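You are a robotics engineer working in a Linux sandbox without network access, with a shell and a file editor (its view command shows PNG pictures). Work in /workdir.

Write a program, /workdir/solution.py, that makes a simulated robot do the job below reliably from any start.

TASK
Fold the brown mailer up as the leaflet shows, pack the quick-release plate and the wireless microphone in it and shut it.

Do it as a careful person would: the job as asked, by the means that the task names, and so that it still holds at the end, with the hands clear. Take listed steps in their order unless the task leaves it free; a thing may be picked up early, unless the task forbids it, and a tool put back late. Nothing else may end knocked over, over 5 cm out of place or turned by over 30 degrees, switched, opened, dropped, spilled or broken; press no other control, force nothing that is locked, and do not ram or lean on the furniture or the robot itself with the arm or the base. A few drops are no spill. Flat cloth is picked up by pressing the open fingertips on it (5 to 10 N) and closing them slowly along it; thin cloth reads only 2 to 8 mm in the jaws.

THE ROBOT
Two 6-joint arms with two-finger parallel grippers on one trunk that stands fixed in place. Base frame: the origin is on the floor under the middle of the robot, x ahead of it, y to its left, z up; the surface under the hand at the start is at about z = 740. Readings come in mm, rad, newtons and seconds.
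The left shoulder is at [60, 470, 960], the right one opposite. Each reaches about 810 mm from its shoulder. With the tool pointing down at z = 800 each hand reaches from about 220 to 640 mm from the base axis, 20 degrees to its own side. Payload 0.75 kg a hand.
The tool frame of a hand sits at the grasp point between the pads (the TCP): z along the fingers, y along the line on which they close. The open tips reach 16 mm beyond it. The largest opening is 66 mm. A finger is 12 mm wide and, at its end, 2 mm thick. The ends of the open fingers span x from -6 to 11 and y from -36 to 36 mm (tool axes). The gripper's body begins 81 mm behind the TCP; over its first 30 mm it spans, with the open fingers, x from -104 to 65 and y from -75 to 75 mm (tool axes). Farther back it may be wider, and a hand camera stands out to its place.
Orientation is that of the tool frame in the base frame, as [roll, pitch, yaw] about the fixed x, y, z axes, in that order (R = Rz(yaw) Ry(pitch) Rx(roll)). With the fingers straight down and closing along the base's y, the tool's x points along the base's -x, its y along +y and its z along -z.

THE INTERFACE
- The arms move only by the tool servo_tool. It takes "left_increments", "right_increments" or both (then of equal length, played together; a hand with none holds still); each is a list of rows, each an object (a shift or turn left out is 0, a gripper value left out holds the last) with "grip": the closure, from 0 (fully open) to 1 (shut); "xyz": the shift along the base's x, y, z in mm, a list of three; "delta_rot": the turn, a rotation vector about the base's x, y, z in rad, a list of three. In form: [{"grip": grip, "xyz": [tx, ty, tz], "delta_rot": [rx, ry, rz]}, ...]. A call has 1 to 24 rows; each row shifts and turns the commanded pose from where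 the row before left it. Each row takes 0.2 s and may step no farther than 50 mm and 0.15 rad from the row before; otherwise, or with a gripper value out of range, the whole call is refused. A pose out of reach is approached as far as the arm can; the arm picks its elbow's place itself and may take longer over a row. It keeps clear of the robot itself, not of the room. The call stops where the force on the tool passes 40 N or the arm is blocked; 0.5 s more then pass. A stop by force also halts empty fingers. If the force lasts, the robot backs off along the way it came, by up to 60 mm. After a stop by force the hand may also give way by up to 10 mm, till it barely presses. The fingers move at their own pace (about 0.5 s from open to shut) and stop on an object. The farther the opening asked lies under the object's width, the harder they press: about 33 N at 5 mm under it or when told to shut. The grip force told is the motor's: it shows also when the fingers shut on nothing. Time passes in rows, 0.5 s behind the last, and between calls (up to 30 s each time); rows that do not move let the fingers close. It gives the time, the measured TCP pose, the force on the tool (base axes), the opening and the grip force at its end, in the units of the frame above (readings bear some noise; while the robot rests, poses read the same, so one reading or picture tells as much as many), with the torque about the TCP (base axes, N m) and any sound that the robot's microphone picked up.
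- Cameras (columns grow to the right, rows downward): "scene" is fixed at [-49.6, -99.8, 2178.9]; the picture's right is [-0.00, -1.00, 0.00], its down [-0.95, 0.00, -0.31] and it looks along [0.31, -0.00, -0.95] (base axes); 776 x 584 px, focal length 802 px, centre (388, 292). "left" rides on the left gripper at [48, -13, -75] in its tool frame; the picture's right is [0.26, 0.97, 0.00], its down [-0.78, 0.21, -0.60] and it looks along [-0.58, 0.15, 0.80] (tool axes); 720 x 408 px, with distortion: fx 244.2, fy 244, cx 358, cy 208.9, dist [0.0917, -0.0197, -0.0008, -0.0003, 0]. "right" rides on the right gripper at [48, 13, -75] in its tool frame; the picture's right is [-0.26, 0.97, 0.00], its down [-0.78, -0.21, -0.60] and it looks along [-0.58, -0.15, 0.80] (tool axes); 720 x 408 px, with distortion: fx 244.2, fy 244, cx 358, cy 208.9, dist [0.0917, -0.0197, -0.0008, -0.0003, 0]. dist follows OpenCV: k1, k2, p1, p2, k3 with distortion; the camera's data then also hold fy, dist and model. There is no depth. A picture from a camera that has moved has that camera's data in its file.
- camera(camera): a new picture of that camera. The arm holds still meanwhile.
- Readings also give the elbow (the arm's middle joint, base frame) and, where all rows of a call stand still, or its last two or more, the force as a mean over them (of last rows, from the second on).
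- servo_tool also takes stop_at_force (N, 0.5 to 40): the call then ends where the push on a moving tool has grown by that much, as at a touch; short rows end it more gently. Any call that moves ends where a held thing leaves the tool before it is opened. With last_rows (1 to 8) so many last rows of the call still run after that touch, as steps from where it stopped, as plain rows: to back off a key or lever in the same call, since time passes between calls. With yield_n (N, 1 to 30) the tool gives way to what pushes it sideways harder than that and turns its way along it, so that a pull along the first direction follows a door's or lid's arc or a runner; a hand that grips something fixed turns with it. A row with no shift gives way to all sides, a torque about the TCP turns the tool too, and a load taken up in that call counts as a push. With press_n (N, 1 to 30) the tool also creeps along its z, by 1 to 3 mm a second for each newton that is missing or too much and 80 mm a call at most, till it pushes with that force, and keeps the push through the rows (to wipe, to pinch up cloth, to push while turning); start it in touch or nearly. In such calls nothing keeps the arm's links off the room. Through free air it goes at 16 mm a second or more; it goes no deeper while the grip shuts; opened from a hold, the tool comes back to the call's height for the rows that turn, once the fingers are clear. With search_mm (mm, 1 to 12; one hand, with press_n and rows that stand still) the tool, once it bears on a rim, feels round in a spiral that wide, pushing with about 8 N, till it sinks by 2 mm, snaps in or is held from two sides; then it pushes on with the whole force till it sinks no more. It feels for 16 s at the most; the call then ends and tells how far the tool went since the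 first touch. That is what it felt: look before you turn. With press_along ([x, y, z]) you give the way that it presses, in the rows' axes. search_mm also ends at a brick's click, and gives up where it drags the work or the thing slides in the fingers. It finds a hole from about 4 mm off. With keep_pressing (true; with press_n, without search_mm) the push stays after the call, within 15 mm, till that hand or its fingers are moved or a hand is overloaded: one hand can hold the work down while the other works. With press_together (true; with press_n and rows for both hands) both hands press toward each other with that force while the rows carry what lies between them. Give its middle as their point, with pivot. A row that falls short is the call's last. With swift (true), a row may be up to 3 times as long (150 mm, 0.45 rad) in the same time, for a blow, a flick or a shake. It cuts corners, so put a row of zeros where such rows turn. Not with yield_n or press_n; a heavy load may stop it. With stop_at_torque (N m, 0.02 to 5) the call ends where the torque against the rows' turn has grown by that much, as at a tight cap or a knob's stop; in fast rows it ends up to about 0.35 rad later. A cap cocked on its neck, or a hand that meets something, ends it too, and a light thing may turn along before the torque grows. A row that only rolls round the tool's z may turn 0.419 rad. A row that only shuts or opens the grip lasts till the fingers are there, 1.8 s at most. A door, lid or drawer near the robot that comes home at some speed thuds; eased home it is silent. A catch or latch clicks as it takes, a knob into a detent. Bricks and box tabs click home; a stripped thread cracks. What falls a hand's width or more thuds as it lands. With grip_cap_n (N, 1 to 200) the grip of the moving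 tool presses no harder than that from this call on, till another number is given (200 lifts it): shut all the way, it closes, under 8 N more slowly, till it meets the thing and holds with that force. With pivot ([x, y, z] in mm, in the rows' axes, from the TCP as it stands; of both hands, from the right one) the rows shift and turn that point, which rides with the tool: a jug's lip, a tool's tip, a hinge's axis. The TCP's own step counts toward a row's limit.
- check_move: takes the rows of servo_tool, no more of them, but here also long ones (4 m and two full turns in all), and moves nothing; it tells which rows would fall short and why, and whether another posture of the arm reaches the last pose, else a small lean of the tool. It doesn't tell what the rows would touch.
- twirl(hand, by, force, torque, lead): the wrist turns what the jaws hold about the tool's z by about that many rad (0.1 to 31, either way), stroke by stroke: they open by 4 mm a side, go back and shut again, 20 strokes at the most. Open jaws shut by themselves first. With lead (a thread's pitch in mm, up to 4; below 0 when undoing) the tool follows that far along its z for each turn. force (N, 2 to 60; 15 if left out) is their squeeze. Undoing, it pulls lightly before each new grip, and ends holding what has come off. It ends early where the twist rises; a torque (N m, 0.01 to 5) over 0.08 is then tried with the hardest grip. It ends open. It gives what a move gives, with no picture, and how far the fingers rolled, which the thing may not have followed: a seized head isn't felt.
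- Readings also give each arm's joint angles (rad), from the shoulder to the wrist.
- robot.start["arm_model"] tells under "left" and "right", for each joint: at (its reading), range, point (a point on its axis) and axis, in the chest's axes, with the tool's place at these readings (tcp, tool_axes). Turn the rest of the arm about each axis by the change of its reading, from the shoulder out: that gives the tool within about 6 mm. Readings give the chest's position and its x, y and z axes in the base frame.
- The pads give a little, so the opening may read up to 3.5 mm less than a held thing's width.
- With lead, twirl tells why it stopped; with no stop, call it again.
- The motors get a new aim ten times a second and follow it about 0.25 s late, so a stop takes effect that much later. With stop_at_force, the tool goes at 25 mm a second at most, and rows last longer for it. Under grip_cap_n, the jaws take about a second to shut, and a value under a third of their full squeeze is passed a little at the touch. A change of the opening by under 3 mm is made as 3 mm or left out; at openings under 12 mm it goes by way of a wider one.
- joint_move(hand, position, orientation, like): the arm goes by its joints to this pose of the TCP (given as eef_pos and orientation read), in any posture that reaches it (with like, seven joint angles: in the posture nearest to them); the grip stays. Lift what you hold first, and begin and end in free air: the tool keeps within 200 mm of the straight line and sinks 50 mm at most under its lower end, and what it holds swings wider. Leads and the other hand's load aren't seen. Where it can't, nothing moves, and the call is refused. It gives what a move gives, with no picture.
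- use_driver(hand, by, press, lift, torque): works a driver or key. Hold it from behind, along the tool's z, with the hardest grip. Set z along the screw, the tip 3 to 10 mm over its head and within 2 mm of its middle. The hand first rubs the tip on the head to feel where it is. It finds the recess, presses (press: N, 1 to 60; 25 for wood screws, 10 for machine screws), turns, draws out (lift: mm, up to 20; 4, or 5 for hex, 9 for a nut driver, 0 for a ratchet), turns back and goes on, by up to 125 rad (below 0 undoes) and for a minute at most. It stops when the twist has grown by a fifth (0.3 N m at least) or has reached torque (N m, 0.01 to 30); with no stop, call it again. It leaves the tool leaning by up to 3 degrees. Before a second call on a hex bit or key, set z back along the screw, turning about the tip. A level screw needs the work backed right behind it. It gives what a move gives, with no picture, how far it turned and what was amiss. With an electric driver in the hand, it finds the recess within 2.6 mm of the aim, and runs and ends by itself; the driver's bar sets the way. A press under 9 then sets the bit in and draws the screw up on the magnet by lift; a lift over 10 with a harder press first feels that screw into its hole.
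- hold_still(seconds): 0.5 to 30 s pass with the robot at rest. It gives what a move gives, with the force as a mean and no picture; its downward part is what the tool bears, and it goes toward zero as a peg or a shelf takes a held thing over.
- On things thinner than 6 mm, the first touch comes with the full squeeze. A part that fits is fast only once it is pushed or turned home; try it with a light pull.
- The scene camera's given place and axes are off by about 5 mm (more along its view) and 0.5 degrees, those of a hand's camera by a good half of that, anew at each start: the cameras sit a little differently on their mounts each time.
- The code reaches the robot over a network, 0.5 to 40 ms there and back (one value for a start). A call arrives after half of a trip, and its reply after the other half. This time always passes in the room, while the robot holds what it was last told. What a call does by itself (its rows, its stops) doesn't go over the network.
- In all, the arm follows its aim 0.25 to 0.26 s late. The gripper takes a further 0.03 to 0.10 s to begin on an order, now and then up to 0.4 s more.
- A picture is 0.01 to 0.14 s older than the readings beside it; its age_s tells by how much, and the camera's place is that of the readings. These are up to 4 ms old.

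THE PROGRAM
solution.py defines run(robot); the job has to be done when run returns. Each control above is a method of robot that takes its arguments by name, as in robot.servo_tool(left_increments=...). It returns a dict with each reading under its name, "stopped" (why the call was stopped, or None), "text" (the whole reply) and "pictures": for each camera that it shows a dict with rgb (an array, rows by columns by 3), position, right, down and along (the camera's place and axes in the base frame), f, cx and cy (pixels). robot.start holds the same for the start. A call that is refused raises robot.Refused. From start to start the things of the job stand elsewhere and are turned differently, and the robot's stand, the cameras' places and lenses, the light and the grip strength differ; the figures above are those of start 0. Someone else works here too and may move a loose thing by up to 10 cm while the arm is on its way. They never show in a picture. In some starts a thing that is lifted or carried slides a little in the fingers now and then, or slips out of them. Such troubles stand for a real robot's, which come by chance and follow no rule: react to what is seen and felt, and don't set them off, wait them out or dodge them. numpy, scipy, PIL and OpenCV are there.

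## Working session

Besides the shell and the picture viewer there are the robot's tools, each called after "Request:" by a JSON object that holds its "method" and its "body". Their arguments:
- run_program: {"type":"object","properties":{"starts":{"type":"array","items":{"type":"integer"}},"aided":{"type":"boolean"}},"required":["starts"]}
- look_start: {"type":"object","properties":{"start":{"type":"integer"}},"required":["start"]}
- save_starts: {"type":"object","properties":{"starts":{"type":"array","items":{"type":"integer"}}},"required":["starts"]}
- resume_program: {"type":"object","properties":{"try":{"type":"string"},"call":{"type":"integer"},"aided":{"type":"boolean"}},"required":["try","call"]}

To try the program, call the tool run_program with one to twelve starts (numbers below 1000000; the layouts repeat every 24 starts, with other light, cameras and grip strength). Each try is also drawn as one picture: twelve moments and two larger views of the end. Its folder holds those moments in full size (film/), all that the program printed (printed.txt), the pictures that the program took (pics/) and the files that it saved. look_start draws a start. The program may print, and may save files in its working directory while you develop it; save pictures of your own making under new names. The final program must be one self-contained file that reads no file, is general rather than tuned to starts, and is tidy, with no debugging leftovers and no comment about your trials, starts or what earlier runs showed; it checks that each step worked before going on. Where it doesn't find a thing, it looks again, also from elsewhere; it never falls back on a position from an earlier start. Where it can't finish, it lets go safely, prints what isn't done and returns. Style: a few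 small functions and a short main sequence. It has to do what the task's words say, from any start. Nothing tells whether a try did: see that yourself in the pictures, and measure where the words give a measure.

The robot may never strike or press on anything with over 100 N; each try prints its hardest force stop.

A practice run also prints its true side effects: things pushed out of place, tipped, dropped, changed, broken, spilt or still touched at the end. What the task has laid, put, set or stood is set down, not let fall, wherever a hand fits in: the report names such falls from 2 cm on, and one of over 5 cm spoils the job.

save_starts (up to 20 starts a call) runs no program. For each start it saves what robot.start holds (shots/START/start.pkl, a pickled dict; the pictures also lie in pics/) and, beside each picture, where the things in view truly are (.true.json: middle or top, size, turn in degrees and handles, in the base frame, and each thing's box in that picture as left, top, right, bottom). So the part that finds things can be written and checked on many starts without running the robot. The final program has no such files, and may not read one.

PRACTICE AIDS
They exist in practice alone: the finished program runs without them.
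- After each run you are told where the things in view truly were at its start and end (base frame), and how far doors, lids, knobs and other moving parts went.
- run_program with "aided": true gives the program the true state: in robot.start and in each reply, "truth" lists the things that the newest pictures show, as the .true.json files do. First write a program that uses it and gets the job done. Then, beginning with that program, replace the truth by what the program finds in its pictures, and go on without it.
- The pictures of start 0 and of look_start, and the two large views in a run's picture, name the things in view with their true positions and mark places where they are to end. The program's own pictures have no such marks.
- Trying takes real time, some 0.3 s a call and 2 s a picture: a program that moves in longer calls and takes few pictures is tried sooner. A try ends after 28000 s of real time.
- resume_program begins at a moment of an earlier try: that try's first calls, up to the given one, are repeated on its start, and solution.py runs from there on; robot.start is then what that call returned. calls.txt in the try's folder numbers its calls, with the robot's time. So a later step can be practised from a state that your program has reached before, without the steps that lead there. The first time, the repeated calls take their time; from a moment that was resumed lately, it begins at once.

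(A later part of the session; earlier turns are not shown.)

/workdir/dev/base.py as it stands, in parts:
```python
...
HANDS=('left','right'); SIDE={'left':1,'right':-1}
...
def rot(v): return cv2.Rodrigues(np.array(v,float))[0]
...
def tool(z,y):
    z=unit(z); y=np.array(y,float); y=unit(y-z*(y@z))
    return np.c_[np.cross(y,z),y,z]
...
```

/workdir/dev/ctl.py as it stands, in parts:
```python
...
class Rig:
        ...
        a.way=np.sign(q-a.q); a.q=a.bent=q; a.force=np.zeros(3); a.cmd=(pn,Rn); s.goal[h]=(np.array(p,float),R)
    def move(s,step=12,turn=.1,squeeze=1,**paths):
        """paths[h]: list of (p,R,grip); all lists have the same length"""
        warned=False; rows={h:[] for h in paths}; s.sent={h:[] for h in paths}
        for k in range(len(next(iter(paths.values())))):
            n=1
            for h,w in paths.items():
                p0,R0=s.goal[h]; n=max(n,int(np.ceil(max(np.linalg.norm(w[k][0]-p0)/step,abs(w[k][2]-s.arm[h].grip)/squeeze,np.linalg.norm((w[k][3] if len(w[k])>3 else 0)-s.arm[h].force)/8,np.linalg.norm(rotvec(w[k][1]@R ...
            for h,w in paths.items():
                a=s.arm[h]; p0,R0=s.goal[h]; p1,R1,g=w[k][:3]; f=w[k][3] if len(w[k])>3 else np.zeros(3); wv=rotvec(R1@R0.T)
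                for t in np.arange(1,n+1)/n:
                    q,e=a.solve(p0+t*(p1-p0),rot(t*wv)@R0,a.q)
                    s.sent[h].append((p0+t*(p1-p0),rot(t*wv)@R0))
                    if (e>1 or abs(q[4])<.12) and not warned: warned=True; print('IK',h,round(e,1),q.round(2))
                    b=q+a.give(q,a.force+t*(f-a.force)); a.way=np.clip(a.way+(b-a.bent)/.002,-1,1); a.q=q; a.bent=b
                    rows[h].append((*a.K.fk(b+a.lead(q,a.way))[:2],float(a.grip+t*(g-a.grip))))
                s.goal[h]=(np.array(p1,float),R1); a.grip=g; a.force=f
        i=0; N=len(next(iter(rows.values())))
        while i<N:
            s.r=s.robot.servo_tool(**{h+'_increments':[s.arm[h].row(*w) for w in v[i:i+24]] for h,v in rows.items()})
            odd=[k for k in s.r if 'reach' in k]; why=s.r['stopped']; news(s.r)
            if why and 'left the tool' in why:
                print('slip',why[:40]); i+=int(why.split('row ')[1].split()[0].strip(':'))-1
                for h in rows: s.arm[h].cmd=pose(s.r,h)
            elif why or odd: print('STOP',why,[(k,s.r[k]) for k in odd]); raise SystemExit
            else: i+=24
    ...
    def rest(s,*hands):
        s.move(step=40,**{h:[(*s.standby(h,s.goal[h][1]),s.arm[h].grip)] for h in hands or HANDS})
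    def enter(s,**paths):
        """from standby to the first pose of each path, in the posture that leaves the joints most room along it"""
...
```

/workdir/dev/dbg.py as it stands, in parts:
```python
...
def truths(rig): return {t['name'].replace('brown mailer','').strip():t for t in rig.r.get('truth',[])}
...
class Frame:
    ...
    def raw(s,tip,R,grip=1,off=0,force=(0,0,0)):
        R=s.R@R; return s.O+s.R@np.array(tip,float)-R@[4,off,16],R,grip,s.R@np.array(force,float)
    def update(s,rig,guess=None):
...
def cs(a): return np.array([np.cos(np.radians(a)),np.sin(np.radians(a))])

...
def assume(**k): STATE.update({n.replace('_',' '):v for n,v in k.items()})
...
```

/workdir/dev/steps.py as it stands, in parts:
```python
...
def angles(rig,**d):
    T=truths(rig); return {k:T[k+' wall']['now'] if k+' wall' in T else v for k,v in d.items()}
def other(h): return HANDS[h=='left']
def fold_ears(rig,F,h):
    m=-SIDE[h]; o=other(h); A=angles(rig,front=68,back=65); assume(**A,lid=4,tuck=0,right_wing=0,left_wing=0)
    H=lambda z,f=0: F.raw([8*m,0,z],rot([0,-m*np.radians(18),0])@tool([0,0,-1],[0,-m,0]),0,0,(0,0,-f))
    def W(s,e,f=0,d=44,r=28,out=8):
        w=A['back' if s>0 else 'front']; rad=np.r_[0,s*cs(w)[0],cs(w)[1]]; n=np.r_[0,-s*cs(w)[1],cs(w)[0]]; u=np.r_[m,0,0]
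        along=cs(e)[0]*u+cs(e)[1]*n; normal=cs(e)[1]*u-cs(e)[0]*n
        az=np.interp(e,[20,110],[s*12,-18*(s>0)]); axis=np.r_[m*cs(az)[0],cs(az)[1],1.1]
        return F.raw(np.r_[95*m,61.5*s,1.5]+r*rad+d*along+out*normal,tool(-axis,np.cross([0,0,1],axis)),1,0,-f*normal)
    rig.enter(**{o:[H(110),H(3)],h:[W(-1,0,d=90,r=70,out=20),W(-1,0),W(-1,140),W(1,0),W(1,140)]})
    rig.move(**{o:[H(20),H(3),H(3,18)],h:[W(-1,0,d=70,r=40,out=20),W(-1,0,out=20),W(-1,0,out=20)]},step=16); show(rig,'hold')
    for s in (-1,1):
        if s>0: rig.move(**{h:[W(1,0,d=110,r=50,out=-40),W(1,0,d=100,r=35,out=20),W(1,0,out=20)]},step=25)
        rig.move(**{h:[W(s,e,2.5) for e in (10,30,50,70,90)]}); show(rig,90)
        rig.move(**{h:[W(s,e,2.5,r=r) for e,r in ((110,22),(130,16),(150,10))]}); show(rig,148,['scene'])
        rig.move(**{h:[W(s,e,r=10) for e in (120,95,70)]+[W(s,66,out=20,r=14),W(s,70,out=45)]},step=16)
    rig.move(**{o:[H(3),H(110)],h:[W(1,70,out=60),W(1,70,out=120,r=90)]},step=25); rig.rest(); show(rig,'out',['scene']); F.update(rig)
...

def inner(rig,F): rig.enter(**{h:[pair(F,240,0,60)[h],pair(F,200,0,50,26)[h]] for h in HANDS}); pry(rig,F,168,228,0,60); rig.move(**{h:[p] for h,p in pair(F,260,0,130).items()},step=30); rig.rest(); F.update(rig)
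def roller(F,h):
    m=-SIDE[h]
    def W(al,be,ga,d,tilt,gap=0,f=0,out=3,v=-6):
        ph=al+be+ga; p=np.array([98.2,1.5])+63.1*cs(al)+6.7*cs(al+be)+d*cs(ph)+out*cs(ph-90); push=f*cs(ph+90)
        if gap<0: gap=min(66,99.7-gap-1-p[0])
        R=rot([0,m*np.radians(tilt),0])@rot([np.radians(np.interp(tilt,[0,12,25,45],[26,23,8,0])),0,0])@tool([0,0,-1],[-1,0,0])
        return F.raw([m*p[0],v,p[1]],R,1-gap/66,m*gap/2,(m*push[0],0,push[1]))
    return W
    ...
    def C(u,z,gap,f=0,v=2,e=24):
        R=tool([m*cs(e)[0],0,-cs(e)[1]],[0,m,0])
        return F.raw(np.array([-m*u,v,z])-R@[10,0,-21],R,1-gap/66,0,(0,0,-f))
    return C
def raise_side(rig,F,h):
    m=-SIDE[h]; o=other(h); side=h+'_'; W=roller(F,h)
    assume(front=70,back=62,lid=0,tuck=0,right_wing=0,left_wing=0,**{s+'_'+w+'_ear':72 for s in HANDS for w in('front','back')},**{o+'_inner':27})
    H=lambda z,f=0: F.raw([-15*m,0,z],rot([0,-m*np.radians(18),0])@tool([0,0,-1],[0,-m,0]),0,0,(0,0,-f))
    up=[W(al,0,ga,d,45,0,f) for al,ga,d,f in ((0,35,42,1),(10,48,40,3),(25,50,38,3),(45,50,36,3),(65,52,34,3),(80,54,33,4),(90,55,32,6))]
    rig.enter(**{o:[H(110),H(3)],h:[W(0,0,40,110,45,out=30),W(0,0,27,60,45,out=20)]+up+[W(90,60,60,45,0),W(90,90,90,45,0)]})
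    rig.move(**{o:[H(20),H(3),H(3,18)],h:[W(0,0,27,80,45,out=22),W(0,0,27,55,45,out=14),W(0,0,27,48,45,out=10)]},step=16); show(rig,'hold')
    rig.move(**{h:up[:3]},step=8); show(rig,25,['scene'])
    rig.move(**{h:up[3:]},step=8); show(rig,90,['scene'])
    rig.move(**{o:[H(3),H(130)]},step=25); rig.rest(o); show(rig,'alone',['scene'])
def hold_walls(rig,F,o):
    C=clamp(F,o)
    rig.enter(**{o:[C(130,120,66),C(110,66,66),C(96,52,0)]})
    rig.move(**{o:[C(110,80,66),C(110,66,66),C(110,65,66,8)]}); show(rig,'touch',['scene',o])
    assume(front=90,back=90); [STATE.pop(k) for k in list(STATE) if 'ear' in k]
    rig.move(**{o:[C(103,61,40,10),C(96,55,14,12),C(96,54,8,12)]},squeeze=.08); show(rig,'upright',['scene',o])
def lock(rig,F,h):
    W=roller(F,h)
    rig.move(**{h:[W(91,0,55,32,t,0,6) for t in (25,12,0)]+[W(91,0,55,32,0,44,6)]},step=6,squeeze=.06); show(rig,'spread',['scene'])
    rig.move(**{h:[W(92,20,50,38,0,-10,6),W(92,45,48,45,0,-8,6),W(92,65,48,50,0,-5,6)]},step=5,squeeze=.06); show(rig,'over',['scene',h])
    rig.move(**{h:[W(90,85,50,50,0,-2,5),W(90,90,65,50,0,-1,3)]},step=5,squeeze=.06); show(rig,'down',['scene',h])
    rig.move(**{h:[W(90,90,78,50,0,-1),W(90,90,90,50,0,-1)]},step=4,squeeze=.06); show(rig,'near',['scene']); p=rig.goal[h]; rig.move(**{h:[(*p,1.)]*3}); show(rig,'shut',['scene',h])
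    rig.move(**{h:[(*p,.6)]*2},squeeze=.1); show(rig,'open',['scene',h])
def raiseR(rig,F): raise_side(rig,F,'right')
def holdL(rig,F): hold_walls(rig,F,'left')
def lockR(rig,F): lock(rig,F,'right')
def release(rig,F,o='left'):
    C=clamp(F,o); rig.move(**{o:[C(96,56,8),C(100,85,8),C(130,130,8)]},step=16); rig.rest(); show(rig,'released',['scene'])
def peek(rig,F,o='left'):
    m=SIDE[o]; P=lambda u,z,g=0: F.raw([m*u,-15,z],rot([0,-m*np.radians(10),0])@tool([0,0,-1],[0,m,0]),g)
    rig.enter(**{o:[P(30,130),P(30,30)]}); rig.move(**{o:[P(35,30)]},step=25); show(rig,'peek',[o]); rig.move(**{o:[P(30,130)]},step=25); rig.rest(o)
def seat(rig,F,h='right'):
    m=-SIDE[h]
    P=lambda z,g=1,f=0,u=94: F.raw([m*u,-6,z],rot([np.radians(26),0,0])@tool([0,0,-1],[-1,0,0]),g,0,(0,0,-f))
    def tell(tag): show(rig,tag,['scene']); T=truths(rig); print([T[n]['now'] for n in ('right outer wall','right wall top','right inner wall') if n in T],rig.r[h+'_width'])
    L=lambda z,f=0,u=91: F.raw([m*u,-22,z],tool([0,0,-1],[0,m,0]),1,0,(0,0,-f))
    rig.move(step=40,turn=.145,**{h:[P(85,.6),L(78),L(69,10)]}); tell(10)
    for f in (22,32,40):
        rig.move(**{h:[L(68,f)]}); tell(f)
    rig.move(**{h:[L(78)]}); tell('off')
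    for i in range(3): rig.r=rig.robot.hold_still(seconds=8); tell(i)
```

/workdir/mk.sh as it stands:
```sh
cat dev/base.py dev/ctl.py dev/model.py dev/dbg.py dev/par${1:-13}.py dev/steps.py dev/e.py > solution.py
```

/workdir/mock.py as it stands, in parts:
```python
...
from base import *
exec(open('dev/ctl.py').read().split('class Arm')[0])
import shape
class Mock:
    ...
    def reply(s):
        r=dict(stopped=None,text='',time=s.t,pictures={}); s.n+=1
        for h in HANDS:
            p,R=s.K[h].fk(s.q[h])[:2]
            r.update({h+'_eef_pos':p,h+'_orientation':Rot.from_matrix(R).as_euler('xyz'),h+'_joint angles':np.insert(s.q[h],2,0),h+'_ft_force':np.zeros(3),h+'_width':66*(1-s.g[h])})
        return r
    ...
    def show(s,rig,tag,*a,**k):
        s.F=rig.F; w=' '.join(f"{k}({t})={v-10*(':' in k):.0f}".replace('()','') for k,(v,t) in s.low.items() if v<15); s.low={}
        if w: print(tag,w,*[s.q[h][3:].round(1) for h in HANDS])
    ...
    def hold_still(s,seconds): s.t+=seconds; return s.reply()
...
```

```bash
cd /workdir; python3 - <<'E'
s=open('dev/ctl.py').read()
s=s.replace("def move(s,step=12,turn=.1,squeeze=1,**paths):","def move(s,step=12,turn=.1,squeeze=1,cap=None,**paths):")
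s=s.replace("for h,v in rows.items()})\n","for h,v in rows.items()},**({'grip_cap_n':cap} if cap else {}))\n")
open('dev/ctl.py','w').write(s)
s=open('dev/steps.py').read()
s=s[:s.index('def seat')]
s+='''def seat(rig,F,h='right'):
    m=-SIDE[h]
    P=lambda z,g=1,f=0,t=-3: F.raw([m*95,-6,z],rot([0,m*np.radians(t),0])@rot([np.radians(26),0,0])@tool([0,0,-1],[-1,0,0]),g,0,(0,0,-f))
    def tell(tag): show(rig,tag,['scene']); T=truths(rig); print([T[n]['now'] for n in ('right outer wall','right wall top','right inner wall') if n in T],rig.r[h+'_width'],rig.r[h+'_finger_force'])
    rig.move(**{h:[P(24,.6),P(24,1),P(24,1)]},squeeze=.1); tell('pinch')
    rig.move(**{h:[P(24,1,15),P(23,1,25),P(23,1,25)]}); tell('push')
    rig.move(**{h:[P(23,1,8),P(20,1,12),P(17,1,12),P(14,1,12),P(11,1,12)]},cap=8); tell('light')
    rig.r=rig.robot.hold_still(seconds=2); tell('wait')
    rig.move(**{h:[P(12,1),P(12,.6)]},squeeze=.1,cap=200); tell('open')
    for i in range(2): rig.r=rig.robot.hold_still(seconds=15); tell(i)
'''
open('dev/steps.py','w').write(s)
E
sh mk.sh; python3 mock.py | grep -v update | tail -12
```

```text
Traceback (most recent call last):
  File "/workdir/mock.py", line 61, in <module>
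    m=Mock(int(sys.argv[1]) if len(sys.argv)>1 else 13); G=runpy.run_path('solution.py'); G['run'].__globals__['show']=m.show; m.G=G['run'].__globals__; G['run'](m); print('time',round(m.t),'calls',m.n)
                                                                                                                                                         ~~~~~~~~^^^
  File "solution.py", line 375, in run
    def run(robot): stages(robot,[seat],'043_start13/lockR.pkl')
                    ~~~~~~^^^^^^^^^^^^^^^^^^^^^^^^^^^^^^^^^^^^^^
  File "solution.py", line 221, in stages
    f(rig,F); print('##',f.__name__,'call',rig.robot.n,'t',rig.r.get('time'))
    ~^^^^^^^
  File "solution.py", line 369, in seat
    rig.move(**{h:[P(24,.6),P(24,1),P(24,1)]},squeeze=.1); tell('pinch')
                                                           ~~~~^^^^^^^^^
  File "solution.py", line 368, in tell
    def tell(tag): show(rig,tag,['scene']); T=truths(rig); print([T[n]['now'] for n in ('right outer wall','right wall top','right inner wall') if n in T],rig.r[h+'_width'],rig.r[h+'_finger_force'])
                                                                                                                                                                             ~~~~~^^^^^^^^^^^^^^^^^^^
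KeyError: 'right_finger_force'
```

```bash
cd /workdir; sed -i "s/h+'_width':66\*(1-s.g\[h\])/h+'_finger_force':0,h+'_width':66*(1-s.g[h])/" mock.py; python3 mock.py | tail -2
```

```text
## seat call 144 t 38.8
time 39 calls 8
```

Request:
{"method": "resume_program", "body": {"try": "043_start13", "call": 137, "aided": true}}

```text
start 13: the program ran to its end; ended at 276 s after 14 calls; force stops 0; side effects: return box left front ear is still touched; return box left back ear is still touched; picture: runs/049_start13/film.png
truly, at the start (base frame, mm): brown mailer middle [287.0, -17.0, 741.0], turned -85.0 degrees; quick-release plate middle [507.0, 217.0, 748.0], turned 1.0 degrees; brown mailer inside top [291.0, -17.0, 743.0], turned -85.0 degrees; wireless microphone middle [451.0, -298.0, 749.0], turned 132.0 degrees; brown mailer left back ear middle [367.0, 113.0, 741.0], turned to 0.0 degrees (shut 90.0, open 0.0); brown mailer left lid wing middle [461.0, 110.0, 741.0], turned to 0.0 degrees (shut 90.0, open 0.0); brown mailer left wall top middle [272.0, 147.0, 741.0], turned to 0.0 degrees (shut 90.0, open 0.0); brown mailer left inner wall middle [269.0, 181.0, 741.0], turned to 0.0 degrees (shut 90.0, open 0.0); brown mailer left outer wall middle [275.0, 112.0, 741.0], turned to 0.0 degrees (shut 90.0, open 0.0); brown mailer back wall middle [380.0, -9.0, 741.0], turned to -0.0 degrees (shut 90.0, open 0.0); brown mailer lid middle [470.0, 0.0, 741.0], turned to -0.0 degrees (shut 90.0, open 0.0); brown mailer left front ear middle [184.0, 97.0, 741.0], turned to -0.0 degrees (shut 90.0, open 0.0); brown mailer tuck flap middle [558.0, 7.0, 741.0], turned to -0.0 degrees (shut 90.0, open 0.0); brown mailer right inner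 wall middle [305.0, -215.0, 741.0], turned to 0.0 degrees (shut 90.0, open 0.0); brown mailer right wall top middle [302.0, -181.0, 741.0], turned to 0.0 degrees (shut 90.0, open 0.0); brown mailer right outer wall middle [298.0, -147.0, 741.0], turned to 0.0 degrees (shut 90.0, open 0.0)
truly, at the end (base frame, mm): brown mailer middle [422.0, -2.0, 741.0], turned -90.0 degrees; quick-release plate middle [404.0, 432.0, 748.0], turned 90.0 degrees; brown mailer inside top [426.0, -2.0, 743.0], turned -90.0 degrees; wireless microphone middle [401.0, -432.0, 749.0], turned 91.0 degrees; brown mailer right inner wall middle [422.0, -94.0, 774.0], turned to 96.9 degrees (shut 90.0, open 0.0); brown mailer right outer wall middle [422.0, -101.0, 773.0], turned to 89.6 degrees (shut 90.0, open 0.0); brown mailer right wall top middle [422.0, -98.0, 805.0], turned to 82.4 degrees (shut 90.0, open 0.0); brown mailer right front ear middle [387.0, -98.0, 773.0], turned to 89.5 degrees (shut 90.0, open 0.0); brown mailer left back ear middle [457.0, 93.0, 773.0], turned to 89.3 degrees (shut 90.0, open 0.0); brown mailer left front ear middle [386.0, 91.0, 773.0], turned to 92.1 degrees (shut 90.0, open 0.0); brown mailer left outer wall middle [421.0, 128.0, 742.0], turned to 0.8 degrees (shut 90.0, open 0.0); brown mailer left lid wing middle [489.0, 109.0, 865.0], turned to 0.2 degrees (shut 90.0, open 0.0); brown mailer left wall top middle [421.0, 163.0, 742.0], turned to 0.8 degrees (shut 90.0, open 0.0); brown mailer front wall middle [359.0, -3.0, 773.0], turned to 87.1 degrees (shut 90.0, open 0.0); brown mailer back wall middle [485.0, -2.0, 773.0], turned to 87.6 degrees (shut 90.0, open 0.0); brown mailer right lid wing middle [490.0, -112.0, 865.0], turned to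 0.0 degrees (shut 90.0, open 0.0)
truly, parts that move: brown mailer left back ear turns from 90 (shut) to 0 (open) degrees: 0 at the start, 0 to 89.9 on the way, 89.3 at the end; brown mailer left lid wing turns from 90 (shut) to 0 (open) degrees: 0 at the start, 0 to 0.2 on the way, 0.2 at the end; brown mailer left wall top turns from 90 (shut) to 0 (open) degrees: 0 at the start, 0 to 0.8 on the way, 0.8 at the end; brown mailer left inner wall turns from 90 (shut) to 0 (open) degrees: 0 at the start, 0 to 19.6 on the way, 19.6 at the end; brown mailer left outer wall turns from 90 (shut) to 0 (open) degrees: 0 at the start, 0 to 0.9 on the way, 0.8 at the end; brown mailer back wall turns from 90 (shut) to 0 (open) degrees: -0 at the start, -0 to 87.6 on the way, 87.6 at the end; brown mailer lid turns from 90 (shut) to 0 (open) degrees: -0 at the start, -0 to -0 on the way, -0 at the end; brown mailer left front ear turns from 90 (shut) to 0 (open) degrees: -0 at the start, -0 to 92.7 on the way, 92.1 at the end
pinch [421.0, -2.0, 742.0] -90.0 0 | F86 B87 lfe93 lbe90 rfe90 lt1 ro90 rt68 ri112 | l[-1,-2,-2]F[-3,2,14]w5 r[2,3,7]F[2,3,0]w8
[90.3, 68.5, 111.5] 8.4 25.8
push [421.0, -2.0, 741.0] -90.0 0 | F86 B87 lfe92 lbe90 rfe90 lt1 ro90 rt78 ri103 | l[0,-2,-2]F[-3,1,14]w5 r[2,2,7]F[10,11,27]w8
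[90.3, 77.7, 102.6] 8.4 26.2
NEWS heard click, click
light [421.0, -2.0, 741.0] -90.0 0 | F87 B87 lfe92 lbe89 rfe90 lt1 li20 ro90 rt84 ri97 | l[-1,-2,-2]F[-2,0,14]w5 r[-2,2,-2]F[0,0,12]w10 click, click
[90.0, 83.5, 96.9] 9.7 7.4
wait [421.0, -2.0, 741.0] -90.0 0 | F87 B87 lfe92 lbe89 rfe90 lt1 li20 ro90 rt84 ri97 | l[-1,-2,-2]F[-2,1,14]w5 r[-3,2,-4]F[-1,1,9]w9
[90.0, 83.5, 96.9] 9.2 6.6
open [422.0, -2.0, 742.0] -90.0 0 | F87 B87 lfe92 lbe90 rfe90 lo1 lt1 ro90 rt82 ri97 | l[0,-2,-2]F[-2,1,14]w5 r[1,3,3]F[0,0,-5]
[89.6, 82.4, 96.8] 26.7 0.1
0 [422.0, -2.0, 741.0] -90.0 0 | F87 B88 lfe92 lbe89 rfe90 lo1 lt1 ro90 rt82 ri97 | l[0,-2,-2]F[-1,1,14]w5 r[3,5,7]F[2,3,-4]
[89.6, 82.4, 96.9] 26.7 0.1
1 [422.0, -2.0, 741.0] -90.0 0 | F87 B88 lfe92 lbe89 rfe90 lo1 lt1 ro90 rt82 ri97 | l[0,-2,-2]F[-1,0,13]w5 r[4,6,10]F[2,2,-2]
[89.6, 82.4, 96.9] 26.7 0.1
## seat call 151 t 276.1
```

```bash
cd /workdir
python3 - <<'E'
s=open('dev/steps.py').read()
s=s[:s.index('def peek')]
a=s.index("def fold_ears("); b=s.index("def inner(")
s=s[:a]+'''def floor_hold(F,o,u=8):
    m=SIDE[o]; return lambda z,f=0: F.raw([u*m,0,z],rot([0,-m*np.radians(18),0])@tool([0,0,-1],[0,-m,0]),0,0,(0,0,-f))
def press(rig,F,o,u=8):
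    H=floor_hold(F,o,u); rig.enter(**{o:[H(110),H(3)]}); rig.move(**{o:[H(20),H(3),H(3,18)]},step=16)
def lift(rig,F,o,u=8):
    H=floor_hold(F,o,u); rig.move(**{o:[H(3),H(130)]},step=25); rig.rest(o)
def fold_ears(rig,F,h,A,start,top,lean):
    m=-SIDE[h]; assume(**A,lid=0,tuck=0,right_wing=0,left_wing=0)
    def W(s,e,f=0,d=44,r=28,out=8):
        w=A['back' if s>0 else 'front']; rad=np.r_[0,s*cs(w)[0],cs(w)[1]]; n=np.r_[0,-s*cs(w)[1],cs(w)[0]]; u=np.r_[m,0,0]
        along=cs(e)[0]*u+cs(e)[1]*n; normal=cs(e)[1]*u-cs(e)[0]*n
        az=np.interp(e,[20,110,150],[s*12,-18*(s>0),-s*lean[s>0]]); axis=np.r_[m*cs(az)[0],cs(az)[1],1.1]
        return F.raw(np.r_[95*m,61.5*s,1.5]+r*rad+d*along+out*normal,tool(-axis,np.cross([0,0,1],axis)),1,0,-f*normal)
    rig.enter(**{h:[W(-1,start,d=90,r=70,out=20),W(-1,start),W(-1,top),W(1,start),W(1,top)]})
    for s in (-1,1):
        come=[W(1,0,d=110,r=50,out=-40),W(1,0,d=100,r=35,out=20)] if s>0 and not start else [W(s,start,d=70-start/3,r=40,out=20)]
        rig.move(**{h:come+[W(s,start,out=20)]},step=25)
        rig.move(**{h:[W(s,e,2.5,r=np.interp(e,[90,150],[28,10])) for e in np.linspace(start+10,top,8)]}); show(rig,top,['scene'])
        rig.move(**{h:[W(s,e,r=10) for e in (140,120,95,70)]+[W(s,66,out=20,r=14),W(s,70,out=45)]},step=16)
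    rig.move(**{h:[W(1,70,out=60),W(1,70,out=120,r=90)]},step=25); rig.rest(h); show(rig,'out',['scene']); F.update(rig)
def first_ears(rig,F,h):
    press(rig,F,other(h)); fold_ears(rig,F,h,angles(rig,front=68,back=62),0,150,(0,18)); lift(rig,F,other(h))
def earsR(rig,F): first_ears(rig,F,'right')
def earsL(rig,F): first_ears(rig,F,'left')
'''+s[b:]
a=s.index("def raise_side("); b=s.index("def hold_walls")
s=s[:a]+'''def raise_side(rig,F,h):
    W=roller(F,h)
    up=[W(al,0,ga,d,45,0,f) for al,ga,d,f in ((0,35,42,1),(10,48,40,3),(25,50,38,3),(45,50,36,3),(65,52,34,3),(80,54,33,4),(90,55,32,6))]
    rig.enter(**{h:[W(0,0,40,110,45,out=30),W(0,0,27,60,45,out=20)]+up+[W(90,60,60,45,0),W(90,90,90,45,0)]})
    rig.move(**{h:[W(0,0,27,80,45,out=22),W(0,0,27,55,45,out=14),W(0,0,27,48,45,out=10)]},step=16)
    rig.move(**{h:up[:3]},step=8); show(rig,25,['scene'])
    rig.move(**{h:up[3:]},step=8); show(rig,90,['scene'])
'''+s[b:]
a=s.index("def lock("); b=s.index("def holdL")
s=s[:a]+'''def rim(F,h):
    m=-SIDE[h]; return lambda z,g=1,f=0,t=-3: F.raw([m*95,-6,z],rot([0,m*np.radians(t),0])@rot([np.radians(26),0,0])@tool([0,0,-1],[-1,0,0]),g,0,(0,0,-f))
def lock(rig,F,h):
    W=roller(F,h); P=rim(F,h)
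    rig.move(**{h:[W(91,0,55,32,t,0,6) for t in (25,12,0)]+[W(91,0,55,32,0,44,6)]},step=6,squeeze=.06); show(rig,'spread',['scene'])
    rig.move(**{h:[W(92,20,50,38,0,-10,6),W(92,45,48,45,0,-8,6),W(92,65,48,48,0,-5,6)]},step=5,squeeze=.06); show(rig,'over',['scene'])
    rig.move(**{h:[W(90,80,55,47,0,-2,5),W(90,80,75,46,0,-1,3),W(90,75,95,44,0,-1),P(24,.85),P(24),P(24),P(24)]},step=5,squeeze=.06); show(rig,'shut',['scene'])
    rig.move(**{h:[P(23,1,8),P(20,1,12),P(17,1,12),P(14,1,12),P(11,1,12)]},cap=8); show(rig,'seat',['scene'])
    rig.move(**{h:[P(14,1,10,0)]*3},cap=200)
def raiseR(rig,F):
    assume(front=70,back=62,lid=0,tuck=0,right_wing=0,left_wing=0,**{s+'_'+w+'_ear':72 for s in HANDS for w in('front','back')},left_inner=27)
    press(rig,F,'left',-15); raise_side(rig,F,'right'); lift(rig,F,'left',-15)
'''+s[b:]
s=s.replace("C(130,130,8)]},step=16); rig.rest();","C(130,130,8)]},step=16); rig.rest(o);")
s+='''def ears2(rig,F): fold_ears(rig,F,'left',dict(front=86,back=86),65,168,(30,38))
def raiseL(rig,F): assume(front=87,back=87,lid=0,tuck=0,right_wing=0,left_wing=0); raise_side(rig,F,'left')
def lockL(rig,F): lock(rig,F,'left')
def leave(rig,F):
    rig.move(**{h:[rim(F,h)(14,1,0,0),rim(F,h)(14,.65,0,0),rim(F,h)(100,.65,0,0)] for h in HANDS},step=20,squeeze=.12); rig.rest(); show(rig,'left',['scene']); F.update(rig)
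'''
s=s.replace("m=SIDE[o]; return lambda z,f=0: F.raw([u*m,0,z]","m=SIDE[o]; return lambda z,f=0: F.raw([u*m,0,z]")
open('dev/steps.py','w').write(s)
E
echo "def run(robot): stages(robot,[lockR,release,ears2,raiseL,lockL,leave],'042_start13/holdL.pkl')" > dev/e.py; sh mk.sh; python3 mock.py | grep -v update | tail -32
```

```text
## lockR call 126 t 14.700000000000001
## release call 128 t 18.1
NO ROOM left -0.08
168 l:back(rail)=1 l:lid(rail)=1 l:left wing(rail)=-8 [-2.3 -1.  -2.1] [-0.6  0.7  1.4]
IK left 0.0 [ 0.78  0.72  1.75 -1.02 -0.09 -2.27]
168 J5l=4 l:front(rail)=-0 l:back(rail)=2 l:left wing(rail)=-7 [-1.2 -0.1 -2.1] [-0.6  0.7  1.4]
out J5l=6 l:front(rail)=2 [-2.2 -0.8 -1.7] [-0.6  0.7  1.4]
## ears2 call 138 t 38.2
## raiseL call 143 t 49.800000000000004
## lockL call 148 t 64.5
## leave call 150 t 68.9
time 69 calls 30
```

```bash
cd /workdir; python3 - <<'E'
s=open('dev/steps.py').read()
s=s.replace("angles(rig,front=68,back=62),0,150,(0,18))","angles(rig,front=68,back=62),0,170,(12,18))")
s=s.replace("def ears2(rig,F): fold_ears(rig,F,'left',dict(front=86,back=86),65,168,(30,38))\n","")
s=s.replace("np.linspace(start+10,top,8)","np.linspace(start+10,top,9)").replace("for e in (140,120,95,70)]+[W(s,66,out=20,r=14),W(s,70,out=45)]","for e in (145,120,100,80)]+[W(s,76,out=20,r=14),W(s,72,out=45)]")
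s=s.replace("_ear':72 for","_ear':85 for").replace("C(110,66,66)","C(100,66,66)").replace("C(110,80,66)","C(100,80,66)").replace("C(110,65,66,8)","C(100,65,66,8)").replace("C(103,61,40,10)","C(98,61,40,10)")
open('dev/steps.py','w').write(s)
E
echo "def run(robot): stages(robot,[earsR,earsL,inner,raiseR,holdL,lockR,release,raiseL,lockL,leave],'041_start13/back.pkl')" > dev/e.py; sh mk.sh; python3 mock.py | grep -v update | tail -32
```

```text
170 r:right wing(rail)=2 [0.2 0.9 2.3] [-1.9 -0.4 -1.7]
## earsR call 74 t 34.7
170 J4r=11 [1.1 0.7 1.1] [-2.9 -0.9 -0.9]
170 J4r=13 l:left wing(rail)=2 [1.2 0.4 1.4] [-2.9 -0.9 -0.9]
out J4r=13 [0.9 0.8 1.5] [-2.9 -0.9 -0.9]
## earsL call 89 t 69.39999999999999
('in', {'left': -3.0, 'right': -3.0}) J4r=11 [-0.   0.8  0.6] [0.  0.8 0.5]
## inner call 99 t 85.19999999999997
## raiseR call 109 t 107.6
upright l:left wing(rail)=4 [-1.4 -0.9  0.7] [ 1.1  0.8 -0.2]
## holdL call 113 t 116.1
spread l:left wing(rail)=4 [-1.4 -0.9  0.7] [-0.5  0.8  1.3]
over l:left wing(rail)=4 [-1.4 -0.9  0.7] [-0.6  0.8  1.3]
shut l:left wing(rail)=4 [-1.4 -0.9  0.7] [-0.6  0.8  1.4]
seat l:left wing(rail)=4 [-1.4 -0.9  0.7] [-0.6  0.7  1.4]
## lockR call 118 t 130.79999999999998
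released l:left wing(rail)=4 [-1.8 -1.   1.1] [-0.6  0.7  1.4]
## release call 120 t 134.2
## raiseL call 125 t 145.79999999999998
## lockL call 130 t 160.49999999999997
## leave call 132 t 164.89999999999998
time 165 calls 74
```

```bash
cd /workdir && ls
```

```text
L.pkl
S.pkl
crop.py
dev
geo.py
maps.py
mk.sh
mkpar.py
mock.py
pics
pt.py
runs
shots
solution.py
start0
t1.py
t2.py
t3.py
t4.py
t5.py
t6.py
t7.py
t8.py
tr.py
v
```

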